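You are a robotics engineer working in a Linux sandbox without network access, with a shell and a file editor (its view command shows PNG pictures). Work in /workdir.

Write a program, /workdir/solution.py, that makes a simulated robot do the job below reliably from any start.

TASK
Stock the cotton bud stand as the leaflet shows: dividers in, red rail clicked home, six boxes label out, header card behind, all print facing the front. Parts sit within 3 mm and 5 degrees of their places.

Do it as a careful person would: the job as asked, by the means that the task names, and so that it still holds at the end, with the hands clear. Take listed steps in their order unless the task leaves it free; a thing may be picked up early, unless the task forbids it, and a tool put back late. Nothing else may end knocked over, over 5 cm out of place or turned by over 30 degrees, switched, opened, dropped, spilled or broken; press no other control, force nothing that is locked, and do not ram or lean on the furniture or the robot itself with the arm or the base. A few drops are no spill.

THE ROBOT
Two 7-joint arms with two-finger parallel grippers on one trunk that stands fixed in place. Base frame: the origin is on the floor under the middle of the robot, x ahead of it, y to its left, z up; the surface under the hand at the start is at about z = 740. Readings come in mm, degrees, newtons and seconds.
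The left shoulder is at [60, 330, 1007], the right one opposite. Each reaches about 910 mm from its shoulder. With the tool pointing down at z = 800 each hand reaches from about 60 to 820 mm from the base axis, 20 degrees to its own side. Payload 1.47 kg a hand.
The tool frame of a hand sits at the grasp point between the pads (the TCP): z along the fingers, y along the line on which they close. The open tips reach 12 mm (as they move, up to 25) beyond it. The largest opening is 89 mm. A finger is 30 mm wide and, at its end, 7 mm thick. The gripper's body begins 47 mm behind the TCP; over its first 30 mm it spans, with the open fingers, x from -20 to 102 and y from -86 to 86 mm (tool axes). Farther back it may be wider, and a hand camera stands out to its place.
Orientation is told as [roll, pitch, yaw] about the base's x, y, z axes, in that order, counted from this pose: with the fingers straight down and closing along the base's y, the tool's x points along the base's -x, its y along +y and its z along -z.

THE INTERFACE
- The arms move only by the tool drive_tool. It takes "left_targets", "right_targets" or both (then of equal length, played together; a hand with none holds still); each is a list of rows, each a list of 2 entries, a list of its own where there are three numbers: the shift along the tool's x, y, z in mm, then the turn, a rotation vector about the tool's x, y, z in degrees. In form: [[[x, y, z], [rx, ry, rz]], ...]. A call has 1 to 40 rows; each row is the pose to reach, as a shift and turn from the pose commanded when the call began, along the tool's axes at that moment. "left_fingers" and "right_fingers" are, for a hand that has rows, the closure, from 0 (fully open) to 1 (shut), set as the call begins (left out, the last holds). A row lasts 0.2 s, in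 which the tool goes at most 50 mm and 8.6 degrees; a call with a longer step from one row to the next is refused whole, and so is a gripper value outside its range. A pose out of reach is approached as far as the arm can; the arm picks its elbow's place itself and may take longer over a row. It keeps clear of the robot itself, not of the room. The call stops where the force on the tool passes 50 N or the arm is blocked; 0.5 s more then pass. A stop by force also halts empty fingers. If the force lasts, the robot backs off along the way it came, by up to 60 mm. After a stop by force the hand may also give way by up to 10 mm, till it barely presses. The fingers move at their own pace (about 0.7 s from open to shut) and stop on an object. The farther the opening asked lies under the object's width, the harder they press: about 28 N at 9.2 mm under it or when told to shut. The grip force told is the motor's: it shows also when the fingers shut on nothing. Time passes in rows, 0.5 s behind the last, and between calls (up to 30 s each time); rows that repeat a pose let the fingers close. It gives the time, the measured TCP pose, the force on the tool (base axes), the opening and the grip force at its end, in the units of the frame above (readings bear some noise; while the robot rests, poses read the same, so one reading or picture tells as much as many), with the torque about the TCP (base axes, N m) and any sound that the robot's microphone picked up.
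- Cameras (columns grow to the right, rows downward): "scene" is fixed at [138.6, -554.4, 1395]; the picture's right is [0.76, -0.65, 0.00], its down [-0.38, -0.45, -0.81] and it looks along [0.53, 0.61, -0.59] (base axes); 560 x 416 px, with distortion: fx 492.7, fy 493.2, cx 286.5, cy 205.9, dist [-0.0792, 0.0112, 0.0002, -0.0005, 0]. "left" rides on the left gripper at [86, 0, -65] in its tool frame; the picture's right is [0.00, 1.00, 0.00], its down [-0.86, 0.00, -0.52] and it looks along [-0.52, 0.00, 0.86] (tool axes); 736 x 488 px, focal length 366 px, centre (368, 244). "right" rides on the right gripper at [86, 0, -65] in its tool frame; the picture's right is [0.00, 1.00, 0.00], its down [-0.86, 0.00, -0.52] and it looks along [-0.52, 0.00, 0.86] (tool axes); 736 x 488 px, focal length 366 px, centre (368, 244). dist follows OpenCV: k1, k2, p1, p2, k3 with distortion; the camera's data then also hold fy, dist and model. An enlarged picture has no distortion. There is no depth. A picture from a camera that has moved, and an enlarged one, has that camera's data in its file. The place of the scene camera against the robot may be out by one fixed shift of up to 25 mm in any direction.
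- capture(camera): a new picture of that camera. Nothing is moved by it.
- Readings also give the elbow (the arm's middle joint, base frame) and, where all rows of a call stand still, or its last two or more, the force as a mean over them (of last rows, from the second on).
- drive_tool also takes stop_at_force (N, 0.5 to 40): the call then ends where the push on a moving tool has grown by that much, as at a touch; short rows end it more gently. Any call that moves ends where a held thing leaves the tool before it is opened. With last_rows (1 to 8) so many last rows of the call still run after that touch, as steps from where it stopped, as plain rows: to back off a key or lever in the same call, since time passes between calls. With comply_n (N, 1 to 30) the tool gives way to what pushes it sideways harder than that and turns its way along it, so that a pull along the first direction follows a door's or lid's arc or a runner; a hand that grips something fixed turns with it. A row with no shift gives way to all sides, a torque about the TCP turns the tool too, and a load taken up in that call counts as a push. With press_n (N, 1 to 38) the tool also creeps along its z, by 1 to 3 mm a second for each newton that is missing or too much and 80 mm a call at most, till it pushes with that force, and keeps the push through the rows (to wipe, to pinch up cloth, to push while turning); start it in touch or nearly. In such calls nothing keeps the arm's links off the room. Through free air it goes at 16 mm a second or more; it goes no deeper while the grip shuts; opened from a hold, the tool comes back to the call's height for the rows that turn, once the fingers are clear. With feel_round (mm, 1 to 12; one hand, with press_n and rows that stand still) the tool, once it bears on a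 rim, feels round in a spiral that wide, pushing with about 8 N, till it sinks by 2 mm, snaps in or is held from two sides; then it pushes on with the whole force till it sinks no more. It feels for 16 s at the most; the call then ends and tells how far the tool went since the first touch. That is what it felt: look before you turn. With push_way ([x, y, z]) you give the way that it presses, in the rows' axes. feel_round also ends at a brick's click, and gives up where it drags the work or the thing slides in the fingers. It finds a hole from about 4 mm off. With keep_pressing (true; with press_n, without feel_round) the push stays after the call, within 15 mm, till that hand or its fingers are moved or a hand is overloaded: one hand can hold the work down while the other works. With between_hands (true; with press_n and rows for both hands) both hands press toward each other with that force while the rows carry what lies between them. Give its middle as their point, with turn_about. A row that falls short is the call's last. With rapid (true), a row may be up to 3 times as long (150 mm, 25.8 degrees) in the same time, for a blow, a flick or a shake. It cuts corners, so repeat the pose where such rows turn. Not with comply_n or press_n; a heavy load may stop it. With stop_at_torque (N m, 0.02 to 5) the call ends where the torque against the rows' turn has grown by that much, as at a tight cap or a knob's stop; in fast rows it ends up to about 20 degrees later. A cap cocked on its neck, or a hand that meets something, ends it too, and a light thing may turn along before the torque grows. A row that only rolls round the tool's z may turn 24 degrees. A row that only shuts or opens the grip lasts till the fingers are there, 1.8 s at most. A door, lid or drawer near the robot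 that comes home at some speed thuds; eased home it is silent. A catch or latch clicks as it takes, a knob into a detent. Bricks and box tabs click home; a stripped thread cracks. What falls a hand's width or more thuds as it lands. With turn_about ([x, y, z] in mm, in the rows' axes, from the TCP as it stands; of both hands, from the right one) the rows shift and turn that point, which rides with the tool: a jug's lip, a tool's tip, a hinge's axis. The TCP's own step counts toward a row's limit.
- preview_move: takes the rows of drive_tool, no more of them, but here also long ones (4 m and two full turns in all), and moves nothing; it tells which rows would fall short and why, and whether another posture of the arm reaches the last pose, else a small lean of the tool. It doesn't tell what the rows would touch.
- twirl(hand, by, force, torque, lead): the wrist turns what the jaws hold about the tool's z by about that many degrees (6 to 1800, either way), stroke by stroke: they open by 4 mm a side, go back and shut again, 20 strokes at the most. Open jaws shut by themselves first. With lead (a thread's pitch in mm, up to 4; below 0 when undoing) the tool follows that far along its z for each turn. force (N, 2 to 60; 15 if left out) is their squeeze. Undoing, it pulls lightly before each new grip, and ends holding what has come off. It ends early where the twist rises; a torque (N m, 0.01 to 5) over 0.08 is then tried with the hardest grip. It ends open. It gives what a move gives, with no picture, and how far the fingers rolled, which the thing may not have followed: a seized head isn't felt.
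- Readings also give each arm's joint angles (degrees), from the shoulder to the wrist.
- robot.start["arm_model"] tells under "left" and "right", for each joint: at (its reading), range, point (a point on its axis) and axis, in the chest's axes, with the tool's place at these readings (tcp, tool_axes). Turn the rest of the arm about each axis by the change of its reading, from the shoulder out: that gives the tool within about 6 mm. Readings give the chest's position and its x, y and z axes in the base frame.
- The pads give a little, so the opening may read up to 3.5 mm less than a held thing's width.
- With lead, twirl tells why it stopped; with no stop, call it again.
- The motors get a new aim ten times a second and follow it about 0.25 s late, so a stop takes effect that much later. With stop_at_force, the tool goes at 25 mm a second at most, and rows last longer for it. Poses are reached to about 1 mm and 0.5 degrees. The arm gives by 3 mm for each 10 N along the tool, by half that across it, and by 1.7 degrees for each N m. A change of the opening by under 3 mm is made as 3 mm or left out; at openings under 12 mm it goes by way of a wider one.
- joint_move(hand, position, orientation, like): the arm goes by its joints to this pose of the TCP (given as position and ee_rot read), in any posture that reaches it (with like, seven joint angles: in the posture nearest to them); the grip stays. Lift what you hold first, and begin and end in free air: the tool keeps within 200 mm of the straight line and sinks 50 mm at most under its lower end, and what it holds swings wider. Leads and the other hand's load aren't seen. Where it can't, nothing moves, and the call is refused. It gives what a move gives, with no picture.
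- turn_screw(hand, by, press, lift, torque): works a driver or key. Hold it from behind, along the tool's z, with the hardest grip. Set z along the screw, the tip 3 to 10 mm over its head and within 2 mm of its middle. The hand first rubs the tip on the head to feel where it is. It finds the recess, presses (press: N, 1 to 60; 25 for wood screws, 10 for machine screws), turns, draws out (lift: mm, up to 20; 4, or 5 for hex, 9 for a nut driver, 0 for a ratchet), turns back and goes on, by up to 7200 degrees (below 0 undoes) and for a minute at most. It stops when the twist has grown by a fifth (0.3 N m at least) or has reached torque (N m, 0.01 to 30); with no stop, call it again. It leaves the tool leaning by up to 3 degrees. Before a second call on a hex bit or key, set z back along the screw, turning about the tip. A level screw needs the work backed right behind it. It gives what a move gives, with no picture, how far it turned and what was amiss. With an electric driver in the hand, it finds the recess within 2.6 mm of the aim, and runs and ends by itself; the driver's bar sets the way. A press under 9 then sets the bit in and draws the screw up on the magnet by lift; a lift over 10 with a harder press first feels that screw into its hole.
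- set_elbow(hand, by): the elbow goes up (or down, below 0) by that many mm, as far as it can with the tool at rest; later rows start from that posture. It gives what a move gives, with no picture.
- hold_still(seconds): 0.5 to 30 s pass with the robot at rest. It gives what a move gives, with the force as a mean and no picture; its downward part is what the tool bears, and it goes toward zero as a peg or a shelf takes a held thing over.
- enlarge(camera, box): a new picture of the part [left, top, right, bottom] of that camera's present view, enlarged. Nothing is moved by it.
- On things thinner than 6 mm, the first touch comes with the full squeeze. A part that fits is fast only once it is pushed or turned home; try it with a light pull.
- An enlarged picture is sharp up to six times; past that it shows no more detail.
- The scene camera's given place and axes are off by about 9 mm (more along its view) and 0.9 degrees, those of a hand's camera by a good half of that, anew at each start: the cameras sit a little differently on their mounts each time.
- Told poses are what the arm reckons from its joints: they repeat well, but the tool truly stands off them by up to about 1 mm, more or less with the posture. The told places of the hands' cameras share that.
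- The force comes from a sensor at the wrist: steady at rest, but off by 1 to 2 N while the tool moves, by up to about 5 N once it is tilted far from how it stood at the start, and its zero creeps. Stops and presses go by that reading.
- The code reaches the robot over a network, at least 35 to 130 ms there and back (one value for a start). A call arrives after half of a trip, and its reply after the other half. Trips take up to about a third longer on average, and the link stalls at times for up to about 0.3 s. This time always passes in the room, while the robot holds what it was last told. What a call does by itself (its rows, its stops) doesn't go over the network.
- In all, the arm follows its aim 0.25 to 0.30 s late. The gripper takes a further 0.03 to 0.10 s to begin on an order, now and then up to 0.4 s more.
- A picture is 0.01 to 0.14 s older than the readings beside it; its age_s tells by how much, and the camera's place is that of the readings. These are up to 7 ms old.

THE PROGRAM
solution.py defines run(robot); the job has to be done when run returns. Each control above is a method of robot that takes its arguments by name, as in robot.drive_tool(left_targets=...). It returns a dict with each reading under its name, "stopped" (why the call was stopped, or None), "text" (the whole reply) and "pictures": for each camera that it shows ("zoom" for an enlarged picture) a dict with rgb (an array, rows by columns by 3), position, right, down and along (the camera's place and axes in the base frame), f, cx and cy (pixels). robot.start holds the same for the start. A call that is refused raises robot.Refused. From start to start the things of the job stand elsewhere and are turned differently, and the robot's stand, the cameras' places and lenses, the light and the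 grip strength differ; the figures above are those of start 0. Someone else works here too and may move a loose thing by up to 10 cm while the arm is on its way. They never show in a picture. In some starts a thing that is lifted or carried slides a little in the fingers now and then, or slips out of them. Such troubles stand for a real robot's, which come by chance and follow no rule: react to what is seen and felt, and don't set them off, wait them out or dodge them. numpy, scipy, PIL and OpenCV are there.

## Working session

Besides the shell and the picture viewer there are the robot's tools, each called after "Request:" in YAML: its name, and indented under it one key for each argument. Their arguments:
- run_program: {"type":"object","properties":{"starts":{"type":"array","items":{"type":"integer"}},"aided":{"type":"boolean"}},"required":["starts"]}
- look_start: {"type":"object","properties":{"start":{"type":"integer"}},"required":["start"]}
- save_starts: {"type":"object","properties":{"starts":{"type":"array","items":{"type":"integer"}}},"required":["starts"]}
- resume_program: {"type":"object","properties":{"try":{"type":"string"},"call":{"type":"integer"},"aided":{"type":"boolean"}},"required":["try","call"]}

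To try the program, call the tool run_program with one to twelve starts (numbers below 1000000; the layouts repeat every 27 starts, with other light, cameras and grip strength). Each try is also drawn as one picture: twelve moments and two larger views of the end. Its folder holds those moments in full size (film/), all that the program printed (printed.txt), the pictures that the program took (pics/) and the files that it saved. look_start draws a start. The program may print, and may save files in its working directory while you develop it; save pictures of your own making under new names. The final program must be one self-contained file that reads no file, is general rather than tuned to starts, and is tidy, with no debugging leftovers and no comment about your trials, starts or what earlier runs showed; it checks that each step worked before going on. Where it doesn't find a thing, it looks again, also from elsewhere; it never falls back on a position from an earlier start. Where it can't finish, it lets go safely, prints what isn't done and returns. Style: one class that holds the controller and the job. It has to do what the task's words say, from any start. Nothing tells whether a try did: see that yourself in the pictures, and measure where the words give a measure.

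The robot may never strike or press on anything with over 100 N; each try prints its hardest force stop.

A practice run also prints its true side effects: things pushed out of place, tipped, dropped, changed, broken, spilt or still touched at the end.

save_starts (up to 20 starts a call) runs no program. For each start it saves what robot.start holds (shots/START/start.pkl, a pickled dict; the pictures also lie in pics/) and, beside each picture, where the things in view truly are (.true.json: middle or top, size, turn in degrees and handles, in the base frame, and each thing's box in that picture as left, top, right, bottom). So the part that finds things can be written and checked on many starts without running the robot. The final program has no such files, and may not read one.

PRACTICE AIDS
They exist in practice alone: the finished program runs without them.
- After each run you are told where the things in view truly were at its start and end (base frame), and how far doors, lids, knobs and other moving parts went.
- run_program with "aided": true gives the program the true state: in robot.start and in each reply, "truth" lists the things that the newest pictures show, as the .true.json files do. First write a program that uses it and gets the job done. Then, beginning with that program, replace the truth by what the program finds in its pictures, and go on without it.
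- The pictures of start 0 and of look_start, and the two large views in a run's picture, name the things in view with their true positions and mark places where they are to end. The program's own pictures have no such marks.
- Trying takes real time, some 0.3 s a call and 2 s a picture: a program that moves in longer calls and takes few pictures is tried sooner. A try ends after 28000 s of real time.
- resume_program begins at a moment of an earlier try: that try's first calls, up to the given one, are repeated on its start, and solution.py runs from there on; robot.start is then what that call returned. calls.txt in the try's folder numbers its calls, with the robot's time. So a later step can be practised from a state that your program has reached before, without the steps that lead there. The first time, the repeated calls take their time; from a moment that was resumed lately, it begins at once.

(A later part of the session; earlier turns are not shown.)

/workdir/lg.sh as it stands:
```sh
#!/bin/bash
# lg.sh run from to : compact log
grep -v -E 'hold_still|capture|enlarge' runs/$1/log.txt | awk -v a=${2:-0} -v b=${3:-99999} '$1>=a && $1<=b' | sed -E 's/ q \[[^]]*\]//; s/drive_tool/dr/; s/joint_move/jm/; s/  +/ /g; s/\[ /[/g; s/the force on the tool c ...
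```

Request:
run_program:
  starts: [28,54,31,32,34,35,36,37,38,39]
  aided: true

```text
start 28: the program ran to its end; ended at 1161 s after 602 calls; force stops 0; side effects: none; picture: runs/036_start28/film.png
truly, at the start (base frame, mm): cotton bud stand middle [671.0, 47.0, 780.0], turned -84.0 degrees; lane divider middle [714.0, 463.0, 798.0], turned 21.0 degrees; lane divider middle [589.0, -339.0, 798.0], turned -13.0 degrees; header card middle [699.0, 501.0, 841.0], turned 21.0 degrees; new bud box middle [435.0, 305.0, 778.0], turned -82.0 degrees; new bud box middle [515.0, 301.0, 778.0], turned 92.0 degrees; new bud box middle [640.0, 325.0, 778.0], turned -79.0 degrees; new bud box middle [441.0, -208.0, 778.0], turned 80.0 degrees; new bud box middle [627.0, -224.0, 778.0], turned -86.0 degrees; new bud box middle [735.0, -262.0, 778.0], turned -59.0 degrees; price rail middle [465.0, 49.0, 761.0], turned -75.0 degrees; rail rest middle [465.0, 49.0, 747.0], turned -75.0 degrees; divider rest middle [589.0, -339.0, 755.0], turned -13.0 degrees
truly, at the end (base frame, mm): cotton bud stand middle [671.0, 47.0, 780.0], turned -84.0 degrees; lane divider middle [663.0, 103.0, 799.0], turned 6.0 degrees; lane divider middle [676.0, -11.0, 799.0], turned 6.0 degrees; header card middle [742.0, 55.0, 871.0], turned -84.0 degrees; new bud box middle [696.0, 50.0, 844.0], turned -84.0 degrees; new bud box middle [628.0, 42.0, 796.0], turned -84.0 degrees; new bud box middle [683.0, 164.0, 844.0], turned -84.0 degrees; new bud box middle [614.0, 156.0, 796.0], turned -84.0 degrees; new bud box middle [708.0, -65.0, 844.0], turned -84.0 degrees; new bud box middle [638.0, -71.0, 796.0], turned -84.0 degrees; price rail middle [601.0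, 39.0, 762.0], turned -84.0 degrees; almond tester middle [520.0, -485.0, 792.0], turned -10.0 degrees; divider rest middle [588.0, -341.0, 755.0], turned -12.0 degrees
drops [6, 8]
Setback: the box 4 slipped out of the fingers.
Setback: the box 3 slipped out of the fingers.
Setback: the box 3 slipped out of the fingers.
Setback: the box 3 slipped out of the fingers.
Setback: the fingers did not close on the box 3.
Setback: the fingers did not close on the box 3.
The stand is stocked.
cpu 223 calls 602

start 54: the program ran to its end; ended at 943 s after 514 calls; force stops 0; side effects: none; picture: runs/036_start54/film.png
truly, at the start (base frame, mm): cotton bud stand middle [636.0, 111.0, 780.0], turned -93.0 degrees; lane divider middle [631.0, 505.0, 798.0], turned -17.0 degrees; lane divider middle [619.0, -329.0, 798.0], turned -3.0 degrees; header card middle [643.0, 544.0, 841.0], turned -17.0 degrees; new bud box middle [482.0, 357.0, 778.0], turned -167.0 degrees; new bud box middle [593.0, 369.0, 778.0], turned 103.0 degrees; new bud box middle [668.0, 378.0, 778.0], turned -84.0 degrees; new bud box middle [518.0, -187.0, 778.0], turned -27.0 degrees; new bud box middle [630.0, -175.0, 778.0], turned 98.0 degrees; new bud box middle [814.0, -159.0, 778.0], turned -120.0 degrees; price rail middle [463.0, 114.0, 761.0], turned -82.0 degrees; rail rest middle [463.0, 114.0, 747.0], turned -82.0 degrees
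truly, at the end (base frame, mm): cotton bud stand middle [636.0, 111.0, 780.0], turned -93.0 degrees; lane divider middle [637.0, 168.0, 799.0], turned -3.0 degrees; lane divider middle [632.0, 53.0, 799.0], turned -3.0 degrees; header card middle [706.0, 109.0, 871.0], turned -93.0 degrees; new bud box middle [667.0, 225.0, 844.0], turned -93.0 degrees; new bud box middle [596.0, 228.0, 796.0], turned -93.0 degrees; new bud box middle [661.0, 110.0, 844.0], turned -93.0 degrees; new bud box middle [656.0, -5.0, 844.0], turned -93.0 degrees; new bud box middle [592.0, 113.0, 796.0], turned -93.0 degrees; new bud box middle [588.0, -1.0, 796.0], turned -93.0 degrees; price rail middle [566.0, 114.0, 762.0], turned -93.0 degrees; almond tester middle [520.0, -435.0, 792.0], turned -10.0 degrees; wild fig tester middle [605.0, -425.0, 792.0], turned -78.0 degrees
drops [5, 8]
Setback: the box 2 slipped out of the fingers.
Setback: the way to the box 2 is not free.
Setback: the box 1 slipped out of the fingers.
The stand is stocked.
cpu 146 calls 514

start 31: the program ran to its end; ended at 992 s after 520 calls; force stops 0; side effects: none; picture: runs/036_start31/film.png
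truly, at the start (base frame, mm): cotton bud stand middle [679.0, 33.0, 780.0], turned -93.0 degrees; lane divider middle [745.0, 455.0, 798.0], turned 26.0 degrees; lane divider middle [595.0, -375.0, 798.0], turned 17.0 degrees; header card middle [727.0, 491.0, 841.0], turned 26.0 degrees; new bud box middle [518.0, 348.0, 778.0], turned -131.0 degrees; new bud box middle [613.0, 289.0, 778.0], turned 90.0 degrees; new bud box middle [771.0, 316.0, 778.0], turned -94.0 degrees; new bud box middle [470.0, -210.0, 778.0], turned 62.0 degrees; new bud box middle [586.0, -235.0, 778.0], turned -81.0 degrees; new bud box middle [739.0, -227.0, 778.0], turned -72.0 degrees; price rail middle [517.0, 72.0, 761.0], turned -80.0 degrees; rail rest middle [517.0, 72.0, 747.0], turned -80.0 degrees; card rest middle [736.0, 473.0, 755.0], turned 26.0 degrees
truly, at the end (base frame, mm): cotton bud stand middle [671.0, 32.0, 780.0], turned -90.0 degrees; lane divider middle [670.0, 89.0, 799.0], turned 0.0 degrees; lane divider middle [669.0, -25.0, 799.0], turned 0.0 degrees; header card middle [740.0, 33.0, 871.0], turned -90.0 degrees; new bud box middle [696.0, 31.0, 844.0], turned -90.0 degrees; new bud box middle [696.0, 147.0, 844.0], turned -90.0 degrees; new bud box middle [625.0, -83.0, 796.0], turned -90.0 degrees; new bud box middle [628.0, 146.0, 796.0], turned -90.0 degrees; new bud box middle [696.0, -84.0, 844.0], turned -90.0 degrees; new bud box middle [626.0, 32.0, 796.0], turned -90.0 degrees; price rail middle [601.0, 32.0, 762.0], turned -90.0 degrees; almond tester middle [520.0, -485.0, 792.0], turned -10.0 degrees
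drops [3, 7]
Setback: the box 1 slipped out of the fingers.
Setback: the box 5 slipped out of the fingers.
The stand is stocked.
cpu 131 calls 520

start 32: the program ran to its end; ended at 782 s after 425 calls; force stops 0; side effects: none; picture: runs/036_start32/film.png
truly, at the start (base frame, mm): cotton bud stand middle [655.0, 134.0, 780.0], turned -95.0 degrees; lane divider middle [649.0, 548.0, 798.0], turned -4.0 degrees; lane divider middle [725.0, -267.0, 798.0], turned -20.0 degrees; header card middle [652.0, 588.0, 841.0], turned -4.0 degrees; new bud box middle [526.0, 424.0, 778.0], turned -106.0 degrees; new bud box middle [619.0, 440.0, 778.0], turned 65.0 degrees; new bud box middle [802.0, 391.0, 778.0], turned -85.0 degrees; new bud box middle [477.0, -121.0, 778.0], turned 59.0 degrees; new bud box middle [615.0, -123.0, 778.0], turned -106.0 degrees; new bud box middle [709.0, -141.0, 778.0], turned -68.0 degrees; price rail middle [517.0, 140.0, 761.0], turned -89.0 degrees; rail rest middle [517.0, 140.0, 747.0], turned -89.0 degrees
truly, at the end (base frame, mm): cotton bud stand middle [655.0, 134.0, 780.0], turned -95.0 degrees; lane divider middle [659.0, 191.0, 798.0], turned -6.0 degrees; lane divider middle [648.0, 78.0, 799.0], turned -5.0 degrees; header card middle [735.0, 583.0, 863.0], turned -3.0 degrees; new bud box middle [680.0, 132.0, 844.0], turned -95.0 degrees; new bud box middle [690.0, 247.0, 844.0], turned -95.0 degrees; new bud box middle [806.0, 401.0, 761.0], turned -66.0 degrees; new bud box middle [621.0, 251.0, 796.0], turned -97.0 degrees; new bud box middle [669.0, 17.0, 844.0], turned -95.0 degrees; new bud box middle [610.0, 138.0, 796.0], turned -95.0 degrees; price rail middle [585.0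, 141.0, 762.0], turned -95.0 degrees; almond tester middle [520.0, -385.0, 792.0], turned -10.0 degrees; almond ticket middle [480.0, -535.0, 771.0], turned -90.0 degrees
drops [6, 8]
Setback: the box 2 slipped out of the fingers.
Setback: the box 5 slipped out of the fingers.
Setback: no box can be brought to its place.
Setback: no box can be brought to its place.
Setback: no box can be brought to its place.
Setback: no box can be brought to its place.
Setback: no box can be brought to its place.
Setback: no box can be brought to its place.
Setback: no box can be brought to its place.
Not done: box, card
cpu 130 calls 425

start 34: the program ran to its end; ended at 967 s after 522 calls; force stops 0; side effects: none; picture: runs/036_start34/film.png
truly, at the start (base frame, mm): cotton bud stand middle [655.0, 116.0, 780.0], turned -88.0 degrees; lane divider middle [552.0, 482.0, 798.0], turned -12.0 degrees; lane divider middle [544.0, -294.0, 798.0], turned -15.0 degrees; header card middle [560.0, 521.0, 841.0], turned -12.0 degrees; new bud box middle [502.0, 355.0, 778.0], turned -177.0 degrees; new bud box middle [614.0, 368.0, 778.0], turned 96.0 degrees; new bud box middle [705.0, 371.0, 778.0], turned -82.0 degrees; new bud box middle [528.0, -150.0, 778.0], turned 72.0 degrees; new bud box middle [625.0, -179.0, 778.0], turned -98.0 degrees; new bud box middle [721.0, -192.0, 778.0], turned -110.0 degrees; price rail middle [475.0, 104.0, 761.0], turned -80.0 degrees; divider rest middle [544.0, -294.0, 755.0], turned -15.0 degrees; rail rest middle [475.0, 104.0, 747.0], turned -80.0 degrees; almond tester middle [520.0, -435.0, 792.0], turned -10.0 degrees; wild fig tester middle [605.0, -425.0, 792.0], turned -78.0 degrees
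truly, at the end (base frame, mm): cotton bud stand middle [655.0, 116.0, 780.0], turned -88.0 degrees; lane divider middle [651.0, 174.0, 799.0], turned 2.0 degrees; lane divider middle [655.0, 59.0, 799.0], turned 2.0 degrees; header card middle [724.0, 118.0, 871.0], turned -88.0 degrees; new bud box middle [676.0, 232.0, 844.0], turned -88.0 degrees; new bud box middle [683.0, 2.0, 844.0], turned -88.0 degrees; new bud box middle [680.0, 117.0, 844.0], turned -88.0 degrees; new bud box middle [615.0, 1.0, 796.0], turned -88.0 degrees; new bud box middle [610.0, 114.0, 796.0], turned -89.0 degrees; new bud box middle [607.0, 229.0, 796.0], turned -88.0 degrees; price rail middle [585.0, 114.0, 762.0], turned -88.0 degrees; almond tester middle [520.0, -435.0, 792.0], turned -10.0 degrees; divider rest middle [544.0, -294.0, 755.0], turned -16.0 degrees; wild fig tester middle [605.0, -425.0, 792.0], turned -78.0 degrees
drops [6, 8]
Setback: the box 3 slipped out of the fingers.
Setback: the box 4 slipped out of the fingers.
The stand is stocked.
cpu 157 calls 522

start 35: the program ran to its end; ended at 1080 s after 588 calls; force stops 0; side effects: none; picture: runs/036_start35/film.png
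truly, at the start (base frame, mm): cotton bud stand middle [716.0, 98.0, 780.0], turned -89.0 degrees; lane divider middle [645.0, 498.0, 798.0], turned 4.0 degrees; lane divider middle [743.0, -321.0, 798.0], turned 30.0 degrees; header card middle [643.0, 538.0, 841.0], turned 4.0 degrees; new bud box middle [541.0, 351.0, 778.0], turned 114.0 degrees; new bud box middle [643.0, 353.0, 778.0], turned 80.0 degrees; new bud box middle [751.0, 372.0, 778.0], turned -87.0 degrees; new bud box middle [520.0, -152.0, 778.0], turned 160.0 degrees; new bud box middle [667.0, -183.0, 778.0], turned -101.0 degrees; new bud box middle [852.0, -160.0, 778.0], turned -115.0 degrees; price rail middle [546.0, 94.0, 761.0], turned -98.0 degrees; price card middle [340.0, 780.0, 776.0], turned -180.0 degrees; large wash carton middle [450.0, 778.0, 807.0], turned -96.0 degrees; price card rest middle [340.0, 780.0, 751.0], turned -180.0 degrees; small cream carton middle [550.0, 780.0, 785.0], turned -177.0 degrees; rail rest middle [546.0, 94.0, 747.0], turned -98.0 degrees
truly, at the end (base frame, mm): cotton bud stand middle [701.0, 94.0, 780.0], turned -83.0 degrees; lane divider middle [694.0, 152.0, 799.0], turned 6.0 degrees; lane divider middle [706.0, 37.0, 799.0], turned 7.0 degrees; header card middle [772.0, 103.0, 871.0], turned -83.0 degrees; new bud box middle [726.0, 98.0, 844.0], turned -83.0 degrees; new bud box middle [713.0, 212.0, 844.0], turned -83.0 degrees; new bud box middle [645.0, 204.0, 796.0], turned -84.0 degrees; new bud box middle [658.0, 91.0, 796.0], turned -83.0 degrees; new bud box middle [739.0, -17.0, 844.0], turned -83.0 degrees; new bud box middle [669.0, -23.0, 796.0], turned -83.0 degrees; price rail middle [631.0, 86.0, 762.0], turned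 -83.0 degrees; almond tester middle [570.0, -435.0, 792.0], turned -10.0 degrees
drops [5, 8]
Setback: the box 1 is not where it was.
Setback: the box 2 slipped out of the fingers.
Setback: the box 3 slipped out of the fingers.
Setback: the box 3 is not to be found.
The stand is stocked.
cpu 144 calls 588

start 36: the program ran to its end; ended at 1378 s after 732 calls; force stops 0; side effects: none; picture: runs/036_start36/film.png
truly, at the start (base frame, mm): cotton bud stand middle [686.0, 44.0, 780.0], turned -88.0 degrees; lane divider middle [737.0, 434.0, 798.0], turned 3.0 degrees; lane divider middle [610.0, -355.0, 798.0], turned -12.0 degrees; header card middle [735.0, 474.0, 841.0], turned 3.0 degrees; new bud box middle [547.0, 346.0, 778.0], turned -90.0 degrees; new bud box middle [617.0, 316.0, 778.0], turned 92.0 degrees; new bud box middle [774.0, 312.0, 778.0], turned -81.0 degrees; new bud box middle [482.0, -251.0, 778.0], turned 95.0 degrees; new bud box middle [619.0, -223.0, 778.0], turned -91.0 degrees; new bud box middle [773.0, -283.0, 778.0], turned -8.0 degrees; price rail middle [476.0, 50.0, 761.0], turned -96.0 degrees; large wash carton middle [400.0, 728.0, 807.0], turned -96.0 degrees; price card middle [290.0, 730.0, 776.0], turned -180.0 degrees; small cream carton middle [500.0, 730.0, 785.0], turned -177.0 degrees; price card rest middle [290.0, 730.0, 751.0], turned -180.0 degrees; rail rest middle [476.0, 50.0, 747.0], turned -96.0 degrees
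truly, at the end (base frame, mm): cotton bud stand middle [683.0, 43.0, 780.0], turned -87.0 degrees; lane divider middle [678.0, 100.0, 799.0], turned 3.0 degrees; lane divider middle [685.0, -14.0, 799.0], turned 3.0 degrees; header card middle [756.0, 47.0, 871.0], turned -87.0 degrees; new bud box middle [701.0, 159.0, 844.0], turned -86.0 degrees; new bud box middle [641.0, 40.0, 796.0], turned -87.0 degrees; new bud box middle [708.0, 45.0, 844.0], turned -87.0 degrees; new bud box middle [632.0, 155.0, 796.0], turned -86.0 degrees; new bud box middle [714.0, -70.0, 844.0], turned -87.0 degrees; new bud box middle [645.0, -74.0, 796.0], turned -87.0 degrees; price rail middle [613.0, 39.0, 762.0], turned -87.0 degrees; almond tester middle [520.0, -485.0, 792.0], turned -10.0 degrees
drops [3, 7]
Setback: the box 2 slipped out of the fingers.
Setback: the box 6 slipped out of the fingers.
Setback: the right hand did not get through.
Setback: the right hand did not get through.
Setback: the right hand did not get through.
Setback: the box 3 slipped out of the fingers.
Setback: the box 4 slipped out of the fingers.
Setback: the stand is not where it was.
The stand is stocked.
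cpu 225 calls 732

start 37: the program ran to its end; ended at 937 s after 506 calls; force stops 0; side effects: none; picture: runs/036_start37/film.png
truly, at the start (base frame, mm): cotton bud stand middle [669.0, 41.0, 780.0], turned -100.0 degrees; lane divider middle [590.0, 435.0, 798.0], turned 11.0 degrees; lane divider middle [678.0, -368.0, 798.0], turned 26.0 degrees; header card middle [583.0, 474.0, 841.0], turned 11.0 degrees; new bud box middle [441.0, 340.0, 778.0], turned 24.0 degrees; new bud box middle [572.0, 311.0, 778.0], turned 64.0 degrees; new bud box middle [703.0, 302.0, 778.0], turned -93.0 degrees; new bud box middle [485.0, -210.0, 778.0], turned 70.0 degrees; new bud box middle [618.0, -235.0, 778.0], turned -108.0 degrees; new bud box middle [725.0, -226.0, 778.0], turned -95.0 degrees; price rail middle [465.0, 61.0, 761.0], turned -92.0 degrees; rail rest middle [465.0, 61.0, 747.0], turned -92.0 degrees; almond tester middle [520.0, -485.0, 792.0], turned -10.0 degrees; divider rest middle [678.0, -368.0, 755.0], turned 26.0 degrees; wild fig tester middle [605.0, -475.0, 792.0], turned -78.0 degrees; card rest middle [586.0, 454.0, 755.0], turned 11.0 degrees
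truly, at the end (base frame, mm): cotton bud stand middle [653.0, 40.0, 780.0], turned -94.0 degrees; lane divider middle [656.0, 98.0, 799.0], turned -4.0 degrees; lane divider middle [647.0, -17.0, 799.0], turned -4.0 degrees; header card middle [724.0, 35.0, 871.0], turned -94.0 degrees; new bud box middle [677.0, 38.0, 844.0], turned -94.0 degrees; new bud box middle [619.0, 158.0, 796.0], turned -94.0 degrees; new bud box middle [686.0, 153.0, 844.0], turned -94.0 degrees; new bud box middle [599.0, -72.0, 796.0], turned -94.0 degrees; new bud box middle [669.0, -76.0, 844.0], turned -94.0 degrees; new bud box middle [608.0, 44.0, 796.0], turned -94.0 degrees; price rail middle [583.0, 45.0, 762.0], turned -94.0 degrees; almond tester middle [520.0, -485.0, 792.0], turned -10.0 degrees
drops [5, 8]
Setback: the box 4 slipped out of the fingers.
Setback: the box 5 slipped out of the fingers.
The stand is stocked.
cpu 132 calls 506

start 38: the program ran to its end; ended at 951 s after 541 calls; force stops 0; side effects: none; picture: runs/036_start38/film.png
truly, at the start (base frame, mm): cotton bud stand middle [700.0, 94.0, 780.0], turned -89.0 degrees; lane divider middle [727.0, 478.0, 798.0], turned -3.0 degrees; lane divider middle [725.0, -326.0, 798.0], turned -16.0 degrees; header card middle [729.0, 519.0, 841.0], turned -3.0 degrees; new bud box middle [450.0, 272.0, 778.0], turned -94.0 degrees; new bud box middle [625.0, 356.0, 778.0], turned 96.0 degrees; new bud box middle [770.0, 352.0, 778.0], turned -86.0 degrees; new bud box middle [416.0, -131.0, 778.0], turned 75.0 degrees; new bud box middle [599.0, -180.0, 778.0], turned -75.0 degrees; new bud box middle [785.0, -187.0, 778.0], turned -21.0 degrees; price rail middle [534.0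, 111.0, 761.0], turned -96.0 degrees; rail rest middle [534.0, 111.0, 747.0], turned -96.0 degrees; almond tester middle [520.0, -435.0, 792.0], turned -10.0 degrees; wild fig tester middle [605.0, -425.0, 792.0], turned -78.0 degrees
truly, at the end (base frame, mm): cotton bud stand middle [690.0, 92.0, 780.0], turned -86.0 degrees; lane divider middle [685.0, 149.0, 799.0], turned 4.0 degrees; lane divider middle [692.0, 34.0, 798.0], turned 4.0 degrees; header card middle [759.0, 98.0, 871.0], turned -86.0 degrees; new bud box middle [715.0, 94.0, 844.0], turned -86.0 degrees; new bud box middle [707.0, 208.0, 844.0], turned -86.0 degrees; new bud box middle [636.0, 204.0, 796.0], turned -86.0 degrees; new bud box middle [645.0, 89.0, 796.0], turned -86.0 degrees; new bud box middle [722.0, -21.0, 844.0], turned -86.0 degrees; new bud box middle [653.0, -26.0, 796.0], turned -86.0 degrees; price rail middle [620.0, 87.0, 762.0], turned -86.0 degrees; almond tester middle [520.0, -435.0, 792.0], turned -10.0 degrees; wild fig tester middle [605.0, -425.0, 792.0], turned -78.0 degrees
drops [3, 7]
Setback: the left divider is not where it was.
Setback: the box 5 slipped out of the fingers.
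Setback: the box 1 slipped out of the fingers.
The stand is stocked.
cpu 115 calls 541

start 39: the program ran to its end; ended at 1058 s after 566 calls; force stops 0; side effects: none; picture: runs/036_start39/film.png
truly, at the start (base frame, mm): cotton bud stand middle [643.0, 145.0, 780.0], turned -96.0 degrees; lane divider middle [607.0, 525.0, 798.0], turned 1.0 degrees; lane divider middle [712.0, -262.0, 798.0], turned 1.0 degrees; header card middle [606.0, 565.0, 841.0], turned 1.0 degrees; new bud box middle [544.0, 424.0, 778.0], turned -81.0 degrees; new bud box middle [635.0, 432.0, 778.0], turned 90.0 degrees; new bud box middle [719.0, 420.0, 778.0], turned -80.0 degrees; new bud box middle [509.0, -119.0, 778.0], turned 76.0 degrees; new bud box middle [614.0, -157.0, 778.0], turned -89.0 degrees; new bud box middle [777.0, -115.0, 778.0], turned -84.0 degrees; price rail middle [460.0, 141.0, 761.0], turned -94.0 degrees; rail rest middle [460.0, 141.0, 747.0], turned -94.0 degrees; card rest middle [607.0, 545.0, 755.0], turned 1.0 degrees; almond tester middle [520.0, -385.0, 792.0], turned -10.0 degrees
truly, at the end (base frame, mm): cotton bud stand middle [643.0, 147.0, 780.0], turned -96.0 degrees; lane divider middle [647.0, 205.0, 798.0], turned -6.0 degrees; lane divider middle [636.0, 90.0, 799.0], turned -6.0 degrees; header card middle [714.0, 139.0, 871.0], turned -96.0 degrees; new bud box middle [680.0, 259.0, 844.0], turned -96.0 degrees; new bud box middle [656.0, 31.0, 844.0], turned -96.0 degrees; new bud box middle [667.0, 144.0, 844.0], turned -96.0 degrees; new bud box middle [611.0, 266.0, 796.0], turned -96.0 degrees; new bud box middle [599.0, 154.0, 796.0], turned -96.0 degrees; new bud box middle [586.0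, 37.0, 796.0], turned -96.0 degrees; price rail middle [573.0, 155.0, 762.0], turned -96.0 degrees; almond tester middle [520.0, -385.0, 792.0], turned -10.0 degrees; wild fig tester middle [605.0, -375.0, 792.0], turned -78.0 degrees; almond ticket middle [480.0, -535.0, 771.0], turned -90.0 degrees
drops [3, 7]
Setback: the way to the left divider is not free.
Setback: the box 2 slipped out of the fingers.
Setback: the box 5 is not where it was.
Setback: the right hand did not get through.
Setback: the box 6 slipped out of the fingers.
The stand is stocked.
cpu 170 calls 566
```

```bash
cd /workdir && for r in 32 28; do echo == $r; W=200 ./lg.sh 036_start$r | grep -E "# (plan|DROP|fallen|slid\?|close|Traceback)|RuntimeError" | sed -n '/DROP/,$p' | cut -c1-200 | head -32; done
```

```text
== 32
264 # DROP [box 2 [588.7 140.9 873.6] [8.2 -0.3 -95.1] s=0.91 n=709] 26 28
265 # Traceback (most recent call last):
293 # slid? [box 2 [471.9 156.6 740.3] [0. 0.1 -149.3] s=0.33 n=1347]
293 # slid? [box 2 [471.8 156.6 740.4] [-0.1 -0.1 30.6] s=0.32 n=1359]
293 # slid? [box 2 [740.9 7.4 739.8] [0. -0. 84.5] s=0.31 n=241]
293 # slid? [box 2 [515.4 101.8 740.4] [-0.1 -0. -88.4] s=0.31 n=1368]
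293 # slid? [box 2 [698.9 256.5 740. ] [-0. -0. -86.7] s=0.18 n=39]
293 # slid? [box 2 [600.2 147.4 740.1] [0. 0. -99.1] s=0.18 n=1059]
293 # slid? [box 2 [595. 92.3 740.3] [-0. -0. 88.5] s=0.16 n=1066]
293 # slid? [box 2 [741.4 56.6 740. ] [0. 0. -87.9] s=0.15 n=294]
293 # slid? [box 2 [733.5 23.6 740.1] [0. 0. -123.2] s=0.13 n=268]
293 # slid? [box 2 [745.9 108.3 739.9] [0. 0. 78.7] s=0.12 n=340]
293 # slid? [box 2 [700.1 272.2 740. ] [0. 0. 79.6] s=0.11 n=111]
293 # slid? [box 2 [683.3 144.3 740. ] [0. 0. -90.] s=0.00 n=0]
293 # fallen? [box 2 [488. 133.5 775.4] [-94.8 -8.2 28.5] s=0.83 n=1225]
293 # plan box 2 left 8.28 34 76 [-3.71 -8.9 38. 41.77 -100.84 -100.84]
301 # close look [box 2 [488.6 133.4 777.3] [-97.2 -8.6 28.7] s=0.77 n=164]
311 # plan box 2 left 7.11 18 43 [2.31 0. 81.06 178.46 0. -23.49]
318 # close look [box 2 [359. 180.2 793.6] [27. -89.5 61.4] s=0.75 n=161]
341 # plan box 6 right 6.18 18 43 [36.55 0. 80.87 176.69 0. -34.35]
351 # close look [box 6 [476.9 -120.9 741. ] [0.2 -0. 58.5] s=0.90 n=161]
374 # plan box 5 left 3.65 42 43 [0. 0. 57.44 180. 0. 0. ]
384 # close look [box 5 [802.2 390.4 740.7] [-0. -0.1 -85.4] s=0.93 n=190]
392 # DROP [box 5 [778.2 388.6 782. ] [10. 0. -85.4] s=0.87 n=691] 3 35
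393 # Traceback (most recent call last):
416 # slid? [box 5 [622.1 237.4 740. ] [0. 0. 84.1] s=0.62 n=96]
416 # slid? [box 5 [693.4 250. 739.9] [-0. 0. 93.4] s=0.48 n=158]
416 # slid? [box 5 [620.1 236.9 740.2] [-0. -0. -98.3] s=0.47 n=126]
416 # slid? [box 5 [792.4 394.5 739.5] [-0. -0. 113.3] s=0.42 n=1420]
416 # slid? [box 5 [693.1 252.6 740. ] [-0. -0. -86.3] s=0.39 n=242]
416 # slid? [box 5 [791.3 393.4 740.2] [-0.1 0.1 -62.7] s=0.36 n=1415]
416 # slid? [box 5 [815.4 404.4 739.8] [0. 0. -69.3] s=0.31 n=1544]
== 28
264 # DROP [box 4 [532.2 220. 817.2] [1.9 0.2 47. ] s=0.86 n=372] 12 38
265 # Traceback (most recent call last):
289 # slid? [box 4 [682.1 157. 740. ] [-0. -0. 99.] s=0.46 n=32]
289 # slid? [box 4 [531.6 144.1 739.9] [-0.1 0.1 58.7] s=0.31 n=1320]
289 # slid? [box 4 [427.9 173.3 741.2] [-0.5 -0. -74.1] s=0.31 n=1593]
289 # slid? [box 4 [500.3 152.1 739.5] [0. -0. -60.] s=0.31 n=1392]
289 # slid? [box 4 [504.8 136.6 739.3] [-0. 0. -128.] s=0.30 n=1307]
289 # slid? [box 4 [536.4 152.5 739.8] [-0. 0. 59.6] s=0.29 n=1309]
289 # slid? [box 4 [536.4 152.8 739.7] [0. -0. -120.2] s=0.29 n=1323]
289 # slid? [box 4 [544.5 137.6 739.9] [-0. -0. 20.4] s=0.27 n=1389]
289 # slid? [box 4 [685.9 167.8 740. ] [-0. 0. -80.5] s=0.20 n=45]
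289 # slid? [box 4 [683.8 199.5 740.3] [0. 0. 7.1] s=0.19 n=389]
289 # slid? [box 4 [674.6 131. 739.7] [0. -0. -97.7] s=0.18 n=450]
289 # slid? [box 4 [656.6 59.5 739.8] [-0. 0. 151.5] s=0.14 n=593]
289 # fallen? [box 4 [490. 171.9 758.9] [60.1 0.1 57.2] s=0.84 n=1512]
289 # plan box 4 right 4.77 34 43 [-37.16 0. 66.7 0. 150. 0. ]
296 # close look [box 4 [491.1 171.5 758.8] [59.5 0.2 57.3] s=0.81 n=174]
307 # plan box 4 right 3.83 18 43 [0. 0. 81.44 0. 180. 0. ]
313 # close look [box 4 [360.7 -39.9 740.4] [0. 0.1 -84. ] s=0.93 n=161]
335 # plan box 1 right 4.59 18 43 [2.31 0. 81.06 0. -165. 0. ]
341 # close look [box 1 [441.8 -207.5 740.1] [-0.1 0.1 80.1] s=0.91 n=140]
364 # plan box 3 right 3.94 26 43 [0. 0. 73.44 0. 180. 0. ]
370 # close look [box 3 [735.7 -262.4 740.6] [0. -0. -59.] s=0.95 n=161]
376 # DROP [box 3 [693.7 -246.2 785. ] [1.3 0.1 -62.6] s=0.87 n=730] 5 18
377 # Traceback (most recent call last):
402 # slid? [box 3 [686.4 -231.5 740.3] [-0. -0.1 -57.4] s=0.86 n=1469]
402 # plan box 3 right 3.95 26 43 [0. 0. 73.44 0. 180. 0. ]
406 # close look [box 3 [686.2 -231.5 740.7] [0. -0.2 -57.5] s=0.94 n=161]
412 # Traceback (most recent call last):
438 # slid? [box 3 [628.2 56.8 740.3] [-0. -0. -84.7] s=0.48 n=59]
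438 # slid? [box 3 [630.5 30.1 740.1] [-0. 0. 91.9] s=0.35 n=359]
438 # slid? [box 3 [489.9 -42.9 740.4] [0.1 -0. -74.1] s=0.34 n=1255]
```

```bash
cd /workdir && cat > ev.sh <<'E'
#!/bin/bash
# ev.sh run from to : events only
awk -v a=${2:-0} -v b=${3:-99999} '/^[0-9]/{n=$1} n>=a && n<=b' runs/$1/log.txt | grep -E "# (plan|DROP|fallen|slid\?|close|hand over|stopped|check)|^RuntimeError|^[A-Za-z]*Error" | awk '/slid\?|fallen\?/{k=$1 $3; if(k==p) next; p=k} {print}' | sed -E 's/  +/ /g; s/\[ /[/g; s/RuntimeError: /!! /' | cut -c1-${W:-150}
E
chmod +x ev.sh; ./ev.sh 036_start32 392; echo; ./ev.sh 036_start28 412 | head -24; echo; ./ev.sh 036_start36 230 | grep -v "close\|stopped" | head -50
```

```text
392 # DROP [box 5 [778.2 388.6 782. ] [10. 0. -85.4] s=0.87 n=691] 3 35
!! the box 5 slipped out of the fingers
416 # slid? [box 5 [622.1 237.4 740. ] [0. 0. 84.1] s=0.62 n=96]
416 # fallen? [box 5 [772. 385.8 761.2] [-90. -0.2 -66.5] s=0.90 n=1326]
!! no box can be brought to its place
!! no box can be brought to its place
!! no box can be brought to its place
!! no box can be brought to its place
!! no box can be brought to its place
!! no box can be brought to its place
!! no box can be brought to its place

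!! the box 3 slipped out of the fingers
438 # slid? [box 3 [628.2 56.8 740.3] [-0. -0. -84.7] s=0.48 n=59]
438 # fallen? [box 3 [603.2 -228.1 761.6] [90.7 -0.2 -9.5] s=0.87 n=1058]
438 # plan box 3 right 11.79 10 76 [-1.84 27.59 38. 89.44 -11.77 -11.77]
444 # close look [box 3 [602.5 -228.2 761.6] [90.4 0.1 -9.4] s=0.73 n=199]
!! the box 3 slipped out of the fingers
477 # slid? [box 3 [639.3 21.3 740.2] [-0. 0. 29.2] s=0.34 n=340]
477 # fallen? [box 3 [510.9 -151.3 761.6] [90.5 -0.1 -43.1] s=0.83 n=1299]
477 # plan box 3 right 8.45 34 76 [-3.71 8.9 38. -41.77 -100.84 100.84]
483 # close look [box 3 [511.4 -150.4 766.3] [95.8 0.1 -43. ] s=0.84 n=164]
!! the fingers did not close on the box 3
490 # plan box 3 right 8.5 34 76 [3.71 8.9 38. 84.92 35.18 35.18]
496 # close look [box 3 [511.7 -149.1 764.6] [95.9 0. -43.1] s=0.87 n=164]
!! the fingers did not close on the box 3
503 # plan box 3 right 9.77 15 76 [2.77 22.45 38. -41.77 100.84 -100.84]
509 # close look [box 3 [511.7 -150.3 762.6] [91.4 -0.5 -43.6] s=0.72 n=165]
519 # plan box 3 left 7.03 15 43 [-4.06 0. 83.75 0. 158. 0. ]
530 # close look [box 3 [363.9 -98. 792.9] [-24.8 89.8 71.3] s=0.84 n=161]
550 # stopped 1.5 [0.44 0.56 4.56 8.27 -0.25 -0.23]
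555 # check [box 3 [639.3 -72.7 758.2] [1.1 -0.3 -83.8] s=0.86 n=327] [-0.34 -0.05 0.57 1.18 -0.3 0.08] 2.19
555 # plan card left 3.27 42 4 [-7.56 0. 174.77 173.87 0. 46.59]
563 # close look [card [799.4 538.7 771.8] [-0.2 -13.9 21.3] s=0.87 n=92] [card rest [707.4 479.8 739.6] [0. -0. 21.4] s=0.89 n=42]
588 # stopped 0.94 [-1.07 1.17 0.93 0.52 0.03 0.09]
593 # check [card [742.4 55. 776.9] [0.4 -0.2 -83.9] s=0.92 n=121] [-0.33 0.35 0.72 0.15 -0.07 -0.07] 0.0

237 # slid? [box 2 [776.2 36.4 739.7] [-0. -0. 89.9] s=0.28 n=804]
237 # fallen? [box 2 [725.7 163.6 816.9] [0.2 4.2 -84.8] s=0.89 n=1529]
237 # plan box 2 left 1.7 42 43 [-0.73 0. 57.93 0. 165. 0. ]
263 # check [box 2 [707.9 44.2 807. ] [-0.1 -0.1 -86.7] s=0.87 n=347] [0.18 -0.23 0.91 -0.26 -0.08 -0.05] 2.74
263 # plan box 1 left 1.23 42 43 [0. 0. 57.44 180. 0. 0. ]
289 # check [box 1 [700.9 158.9 806.7] [0. -0.2 -86.4] s=0.89 n=336] [0.42 -0.64 0.87 -0.18 -0.14 0.26] 2.66
289 # plan box 5 right 1.92 42 43 [2.74 0. 57.5 0. -172. 0. ]
318 # check [box 5 [714.1 -70.1 807. ] [0.2 -0.2 -86.9] s=0.93 n=347] [0.05 -0.57 0.94 -0.16 -0.17 -0.13] 2.87
318 # plan box 6 left 3.94 18 43 [0. 0. 81.44 180. 0. 0. ]
!! the box 6 slipped out of the fingers
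354 # slid? [box 6 [705.8 149.5 740.1] [0. -0. 99.3] s=0.46 n=19]
354 # fallen? [box 6 [582.7 276. 761.7] [-90.5 0.2 101.7] s=0.85 n=1326]
354 # plan box 6 left 8.44 34 76 [3.71 -8.9 38. -84.92 35.18 -35.18]
370 # plan box 6 right 3.82 34 43 [-5.2 0. 68.42 166.3 0. 68.88]
!! the right hand did not get through
378 # plan box 6 right 4.62 34 43 [-48.21 0. 32.33 173.87 0. 46.59]
!! the right hand did not get through
383 # plan box 6 right 4.75 42 43 [-37.36 0. 28.68 155.88 0. 90. ]
399 # plan box 6 right 3.84 18 43 [0. 0. 81.44 0. 180. 0. ]
!! the right hand did not get through
405 # plan box 6 left 3.87 26 43 [0. 0. 73.44 180. 0. 0. ]
436 # check [box 6 [638.6 40.4 758.2] [0.2 0.1 -86.6] s=0.89 n=327] [-0.07 -0.94 0.28 0.2 0.12 0.04] 1.9
436 # plan box 3 right 4.9 18 43 [16.2 0. 81.22 178.46 0. -23.49]
451 # DROP [box 3 [552.2 -3.1 856.2] [4.7 -0. -12.7] s=0.90 n=342] 23 39
!! the box 3 slipped out of the fingers
479 # slid? [box 3 [706. 169.8 740. ] [-0. -0. -78.6] s=0.37 n=124]
479 # fallen? [box 3 [541.2 -1.7 763.2] [-78.4 -1.5 -4.9] s=0.90 n=1412]
479 # plan box 3 left 8.48 34 76 [3.71 -8.9 38. -84.92 35.18 -35.18]
496 # plan box 3 left 4.6 34 43 [-44.24 0. 53.25 0. 120. 0. ]
525 # check [box 3 [632.4 155.8 758.2] [0.2 -0. -85.8] s=0.89 n=240] [-0.94 -0.05 0.01 0.09 -0.22 0.79] 2.0
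525 # plan box 4 right 4.18 18 43 [-1.56 0. 81.14 179.56 0. 12.56]
!! the box 4 slipped out of the fingers
564 # slid? [box 4 [719.1 -70.3 740. ] [-0. 0. 94.6] s=0.60 n=15]
564 # fallen? [box 4 [704.7 -253.6 761.8] [-90.5 0. 13.3] s=0.88 n=1270]
564 # plan box 4 right 8.29 34 76 [3.71 -8.9 38. -84.92 35.18 -35.18]
582 # plan box 4 right 3.62 42 43 [-12.22 0. 62.83 166.3 0. 68.88]
601 # plan box 4 right 3.88 26 43 [0. 0. 73.44 0. 180. 0. ]
!! the stand is not where it was
658 # slid? [stand [683.5 43.1 739.8] [0.2 0. -86.7] s=0.72 n=8914]
683 # check [box 4 [645.4 -73.8 758.1] [0.4 -0.1 -86.7] s=0.86 n=1220] [-0.4 -0.82 0.43 0.3 -0.11 0.09] 8.03
683 # plan card left 4.11 42 4 [-3.23 0. 176.64 169.14 0. 61.56]
722 # check [card [753.8 47.5 775.4] [-1. -0.1 -86.6] s=0.71 n=121] [-0.05 -0.09 0.43 -0.86 -0.04 -0.11] 0.0
730 # check [box 2 [708.8 43.4 806. ] [-0.1 -0.1 -86.6] s=0.82 n=306] [0.1 0.19 0.87 0.04 0.05 0.04] 2.9
730 # check [box 1 [701.7 158.1 805.6] [-0. -0.1 -86.4] s=0.84 n=273] [0.23 -0.2 0.74 0.12 0.05 0.3 ] 2.43
730 # check [box 5 [714.9 -71.5 806.7] [0.2 -0.1 -86.6] s=0.85 n=410] [0.05 -0.37 1.21 0.35 0.03 0.08] 3.71
730 # check [box 6 [640.6 39. 758.2] [-0.3 -0.2 -86.6] s=0.89 n=431] [0.39 0.59 0.85 -0.15 -0.05 0.06] 4.0
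730 # check [box 3 [633.3 154.7 758. ] [0.3 -0.1 -85.8] s=0.96 n=421] [-0.45 -0.03 1. 0.46 0.06 0.87] 4.0
730 # check [box 4 [645.2 -75.5 758.6] [-0.1 -0.2 -86.6] s=0.92 n=390] [-0.16 -1.47 0.92 0.05 -0.05 0.06] 4.0
730 # check [card [754.7 46.1 775.3] [-0.9 0.1 -86.5] s=0.88 n=61] [0.02 -0.12 0.23 -0.79 0.22 0.12] 0.0
```

```bash
cd /workdir && W=190 ./lg.sh 036_start36 364 408 | grep -v Traceback | head -44
```

```text
364 dr left t 623.0 [544.9, 271.9, 785.0] [4.6, 45.1, -75.1] F [0.2, 1.5, -0.4] w 77.5 21.3 
365 dr left t 624.8 [544.5, 271.7, 833.0] [4.6, 45.2, -75.1] F [0.2, 1.4, -0.8] w 77.5 21.1 
366 dr left t 628.7 [364.5, 147.6, 844.2] [0.5, -44.8, -116.7] F [-1.1, -0.6, -1.2] w 77.5 21.0 
367 dr left t 629.9 [363.6, 147.9, 811.7] [0.0, -44.8, -116.6] F [-1.3, -1.0, -1.2] w 77.5 21.3 
368 dr left t 633.0 [364.1, 147.7, 790.3] [0.0, -44.9, -116.6] F [-1.3, -0.4, -0.2] w 77.5 20.6 stopped in row 13 (left hand): TOUCH
369 dr left t 634.4 [364.1, 147.7, 790.3] [0.0, -44.9, -116.6] F [-1.3, -0.7, -0.2] w 88.3 0.1 
370 dr left t 637.0 [379.0, 178.3, 824.3] [0.0, -44.9, -116.6] F [-1.2, -0.8, -0.3] w 88.3 0.0 
370 # plan box 6 right 3.82 34 43 [-5.2 0. 68.42 166.3 0. 68.88]
371 dr left t 645.4 [392.2, 205.6, 824.5] [0.0, -44.9, -116.6] F [-1.2, -0.8, -0.2] w 88.3 0.1 
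372 jm left t 647.0 [400.1, 330.0, 1160.6] [0.0, 0.3, 180.0] F [-0.3, -0.6, -0.1] w 88.3 0.1 
373 dr right t 648.4 [400.6, -329.8, 1160.0] [0.2, -0.1, -179.9] F [-0.3, -0.3, 0.2] w 64.8 0.1 
374 jm right t 650.1 [464.4, -104.2, 1041.1] [14.6, -19.9, -111.8] F [-0.2, -0.3, 0.1] w 64.8 0.0 
375 jm right t 651.9 [297.3, 171.0, 885.7] [0.1, -45.0, -26.7] F [0.9, 0.1, 0.3] w 64.8 0.1 
376 dr right t 652.6 [297.1, 171.6, 881.2] [0.0, -45.1, -26.8] F [0.6, 0.3, 0.4] w 64.8 0.1 ['right hand out of reach, approached as far as the arm can: row 1 (row 1: the arm would meet the 
378 dr right t 657.7 [297.1, 171.4, 941.8] [0.1, -45.0, -26.8] F [0.5, -0.1, 0.4] w 64.8 0.0 
378 # plan box 6 right 4.62 34 43 [-48.21 0. 32.33 173.87 0. 46.59]
379 dr right t 667.0 [297.2, 171.3, 941.4] [0.0, -45.0, -26.8] F [0.4, -0.2, 0.3] w 64.8 0.1 
380 REFUSED jm it found no way there; nothing moved
381 dr right t 668.2 [310.9, 163.7, 919.0] [-0.5, -52.7, -26.6] F [0.8, 0.0, 0.4] w 64.8 0.0 ['right hand out of reach, approached as far as the arm can: row 3 (row 3: the arm would meet the
383 dr right t 673.2 [311.3, 164.2, 979.2] [-0.4, -52.7, -26.6] F [1.2, 0.5, 0.2] w 64.8 0.1 
383 # plan box 6 right 4.75 42 43 [-37.36 0. 28.68 155.88 0. 90. ]
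384 dr right t 681.9 [311.4, 164.2, 979.1] [-0.4, -52.7, -26.6] F [1.1, 0.3, 0.1] w 64.8 0.1 
385 jm right t 683.1 [339.5, 150.1, 902.2] [-0.2, -30.2, -26.7] F [0.8, -0.4, 0.3] w 64.8 0.1 
386 dr right t 684.1 [339.5, 149.8, 886.4] [-0.2, -30.2, -26.6] F [0.1, -0.2, 0.2] w 64.8 0.0 
388 # close look [box 6 [391.3 122.1 794.1] [-132. 89.8 18.1] s=0.89 n=161]
389 dr right t 686.2 [338.6, 152.2, 887.1] [0.2, -30.1, -30.1] F [0.5, -0.2, 0.9] w 64.8 0.1 
390 dr right t 690.2 [366.5, 136.4, 831.4] [0.1, -30.1, -30.0] F [0.5, -0.3, 0.1] w 64.8 0.1 
391 dr right t 691.8 [366.5, 136.4, 831.5] [0.1, -30.1, -30.0] F [0.5, -0.2, 0.1] w 43.2 16.1 
392 dr right t 693.0 [366.0, 137.0, 845.9] [0.1, -30.1, -30.0] F [0.8, 0.0, -0.7] w 43.2 16.4 
393 dr right t 695.4 [366.1, 136.5, 894.6] [0.1, -30.1, -30.0] F [0.6, -0.7, -0.4] w 43.2 16.5 
394 dr right t 704.1 [341.3, 131.2, 827.2] [4.7, 54.2, 140.7] F [0.5, 0.2, -0.4] w 43.2 16.9 
395 dr right t 705.2 [339.1, 131.7, 822.4] [-0.4, 59.8, 123.1] F [0.4, -0.1, -1.0] w 43.2 16.7 
396 dr right t 706.4 [339.2, 131.5, 790.7] [-0.3, 59.8, 123.2] F [0.7, 0.0, -1.2] w 42.8 16.7 
397 dr right t 709.8 [339.1, 131.5, 769.3] [-0.3, 59.9, 123.2] F [0.7, 0.4, -0.2] w 42.8 16.7 stopped in row 14 (right hand): TOUCH
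398 dr right t 711.2 [339.1, 131.5, 769.3] [-0.3, 59.9, 123.2] F [0.5, 0.2, -0.1] w 57.1 0.2 
399 dr right t 715.2 [312.5, 171.6, 797.8] [0.2, 60.1, 123.5] F [0.8, -0.1, -0.2] w 57.1 0.2 
399 # plan box 6 right 3.84 18 43 [0. 0. 81.44 0. 180. 0. ]
400 REFUSED jm it found no way there; nothing moved
401 dr left t 729.3 [484.3, 260.5, 1041.1] [-13.3, -29.6, -30.0] F [-0.6, -1.0, -0.2] w 88.3 0.0 
402 dr right t 730.7 [312.6, 171.7, 797.3] [0.3, 60.1, 123.6] F [0.5, -0.4, -0.1] w 65.2 0.1 
403 dr right t 731.9 [312.6, 171.6, 797.2] [0.3, 60.1, 123.6] F [0.4, -0.4, -0.1] w 65.2 0.1 ['right hand out of reach, approached as far as the arm can: row 1 (row 1: the arm would meet the
405 dr right t 734.8 [312.6, 171.6, 797.2] [0.3, 60.1, 123.6] F [0.5, -0.4, -0.1] w 65.2 0.0 ['right hand out of reach, approached as far as the arm can: row 1 (row 1: the arm would meet the
405 # plan box 6 left 3.87 26 43 [0. 0. 73.44 180. 0. 0. ]
406 dr right t 747.5 [428.0, -4.8, 957.4] [0.3, 60.1, 123.7] F [0.4, 0.1, -0.2] w 65.2 0.1 
```

```bash
cd /workdir && grep -h -o "row [0-9]*: the arm would[^']*" runs/036_start36/log.txt | sort | uniq -c | head; grep -h -E "would meet" runs/0[23]*/log.txt | sed -E 's/ F \[.*q \[/ q [/' | cut -c1-170 | head -30; ls runs/036_start36/film | head -20
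```

```text
      1 row 1: the arm would meet the other arm; short by 10.0 mm and 0.0 degrees)
      1 row 1: the arm would meet the other arm; short by 11.0 mm and 0.0 degrees)
      1 row 1: the arm would meet the other arm; short by 5.0 mm and 0.0 degrees)
      1 row 3: the arm would meet the other arm; short by 10.0 mm and 3.0 degrees)
252   drive_tool left t 426.3 [230.7, 315.8, 1027.4] [6.3, -27.4, -24.5] q [-46, -102, 7, 165, 31, 99, 120] F [-0.7, 0.1, 0.3] w 88.8 0.1  ["left hand out of reach, appro
253   drive_tool left t 427.1 [230.7, 315.8, 1027.5] [6.3, -27.4, -24.5] q [-46, -102, 7, 165, 31, 99, 120] F [-0.7, 0.2, 0.2] w 88.8 0.0  ["left hand out of reach, appro
283   drive_tool left t 538.9 [408.1, 448.6, 807.7] [-0.9, 75.0, 176.4] q [64, -77, -143, 169, -48, -52, -74] F [1.4, 1.6, 0.0] w 76.4 16.9  ["left hand out of reach, app
287   drive_tool left t 547.2 [410.7, 437.1, 835.1] [-0.6, 75.1, 177.0] q [67, -73, -138, 174, -42, -57, -74] F [1.5, 1.5, -0.1] w 76.4 16.9  ["left hand out of reach, ap
292   drive_tool left t 557.7 [417.2, 427.5, 823.9] [0.3, 74.7, 177.9] q [76, -72, -140, 171, -42, -64, -70] F [1.2, 1.5, -0.1] w 75.9 16.6  ["left hand out of reach, app
296   drive_tool left t 566.2 [407.8, 438.7, 832.9] [1.8, 75.0, 179.4] q [70, -69, -140, 173, -46, -59, -68] F [1.6, 1.5, -0.1] w 75.9 16.7  ["left hand out of reach, app
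300   drive_tool left t 574.7 [404.3, 441.6, 837.4] [0.0, 74.8, 177.2] q [69, -67, -140, 173, -47, -58, -66] F [1.5, 1.4, -0.1] w 75.9 16.5  ["left hand out of reach, app
304   drive_tool left t 582.9 [404.4, 443.3, 838.6] [-1.3, 75.2, 176.1] q [69, -66, -141, 173, -48, -58, -65] F [1.2, 1.6, 0.0] w 75.9 15.8  ["left hand out of reach, app
308   drive_tool left t 591.4 [403.7, 443.5, 840.0] [-0.2, 74.8, 177.6] q [69, -66, -140, 174, -47, -59, -65] F [1.5, 1.5, -0.2] w 75.9 16.9  ["left hand out of reach, ap
312   drive_tool left t 599.7 [403.4, 444.8, 838.7] [-0.4, 75.0, 177.0] q [69, -66, -141, 173, -49, -58, -64] F [1.5, 1.6, 0.0] w 75.9 16.7  ["left hand out of reach, app
313   drive_tool left t 600.5 [403.4, 444.9, 838.9] [-0.5, 75.0, 176.9] q [69, -65, -141, 173, -49, -58, -64] F [1.5, 1.6, 0.0] w 75.9 16.6  ["left hand out of reach, app
314   drive_tool left t 601.5 [403.3, 444.6, 832.6] [-0.5, 75.0, 176.9] q [72, -66, -143, 172, -50, -60, -64] F [1.5, 1.5, 0.1] w 75.9 16.6  ["left hand out of reach, app
376   drive_tool right t 652.6 [297.1, 171.6, 881.2] [0.0, -45.1, -26.8] q [79, 31, 2, 95, -45, 76, -52] F [0.6, 0.3, 0.4] w 64.8 0.1  ['right hand out of reach, approach
381   drive_tool right t 668.2 [310.9, 163.7, 919.0] [-0.5, -52.7, -26.6] q [81, 31, 1, 93, -50, 83, -52] F [0.8, 0.0, 0.4] w 64.8 0.0  ['right hand out of reach, approac
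403   drive_tool right t 731.9 [312.6, 171.6, 797.2] [0.3, 60.1, 123.6] q [71, 75, 26, 40, -61, 119, 143] F [0.4, -0.4, -0.1] w 65.2 0.1  ['right hand out of reach, appro
405   drive_tool right t 734.8 [312.6, 171.6, 797.2] [0.3, 60.1, 123.6] q [71, 75, 26, 40, -61, 119, 143] F [0.5, -0.4, -0.1] w 65.2 0.0  ['right hand out of reach, appro
00_0s.png
01_41s.png
02_104s.png
03_174s.png
04_243s.png
05_336s.png
06_467s.png
07_645s.png
08_848s.png
09_1048s.png
10_1233s.png
11_1378s.png
```

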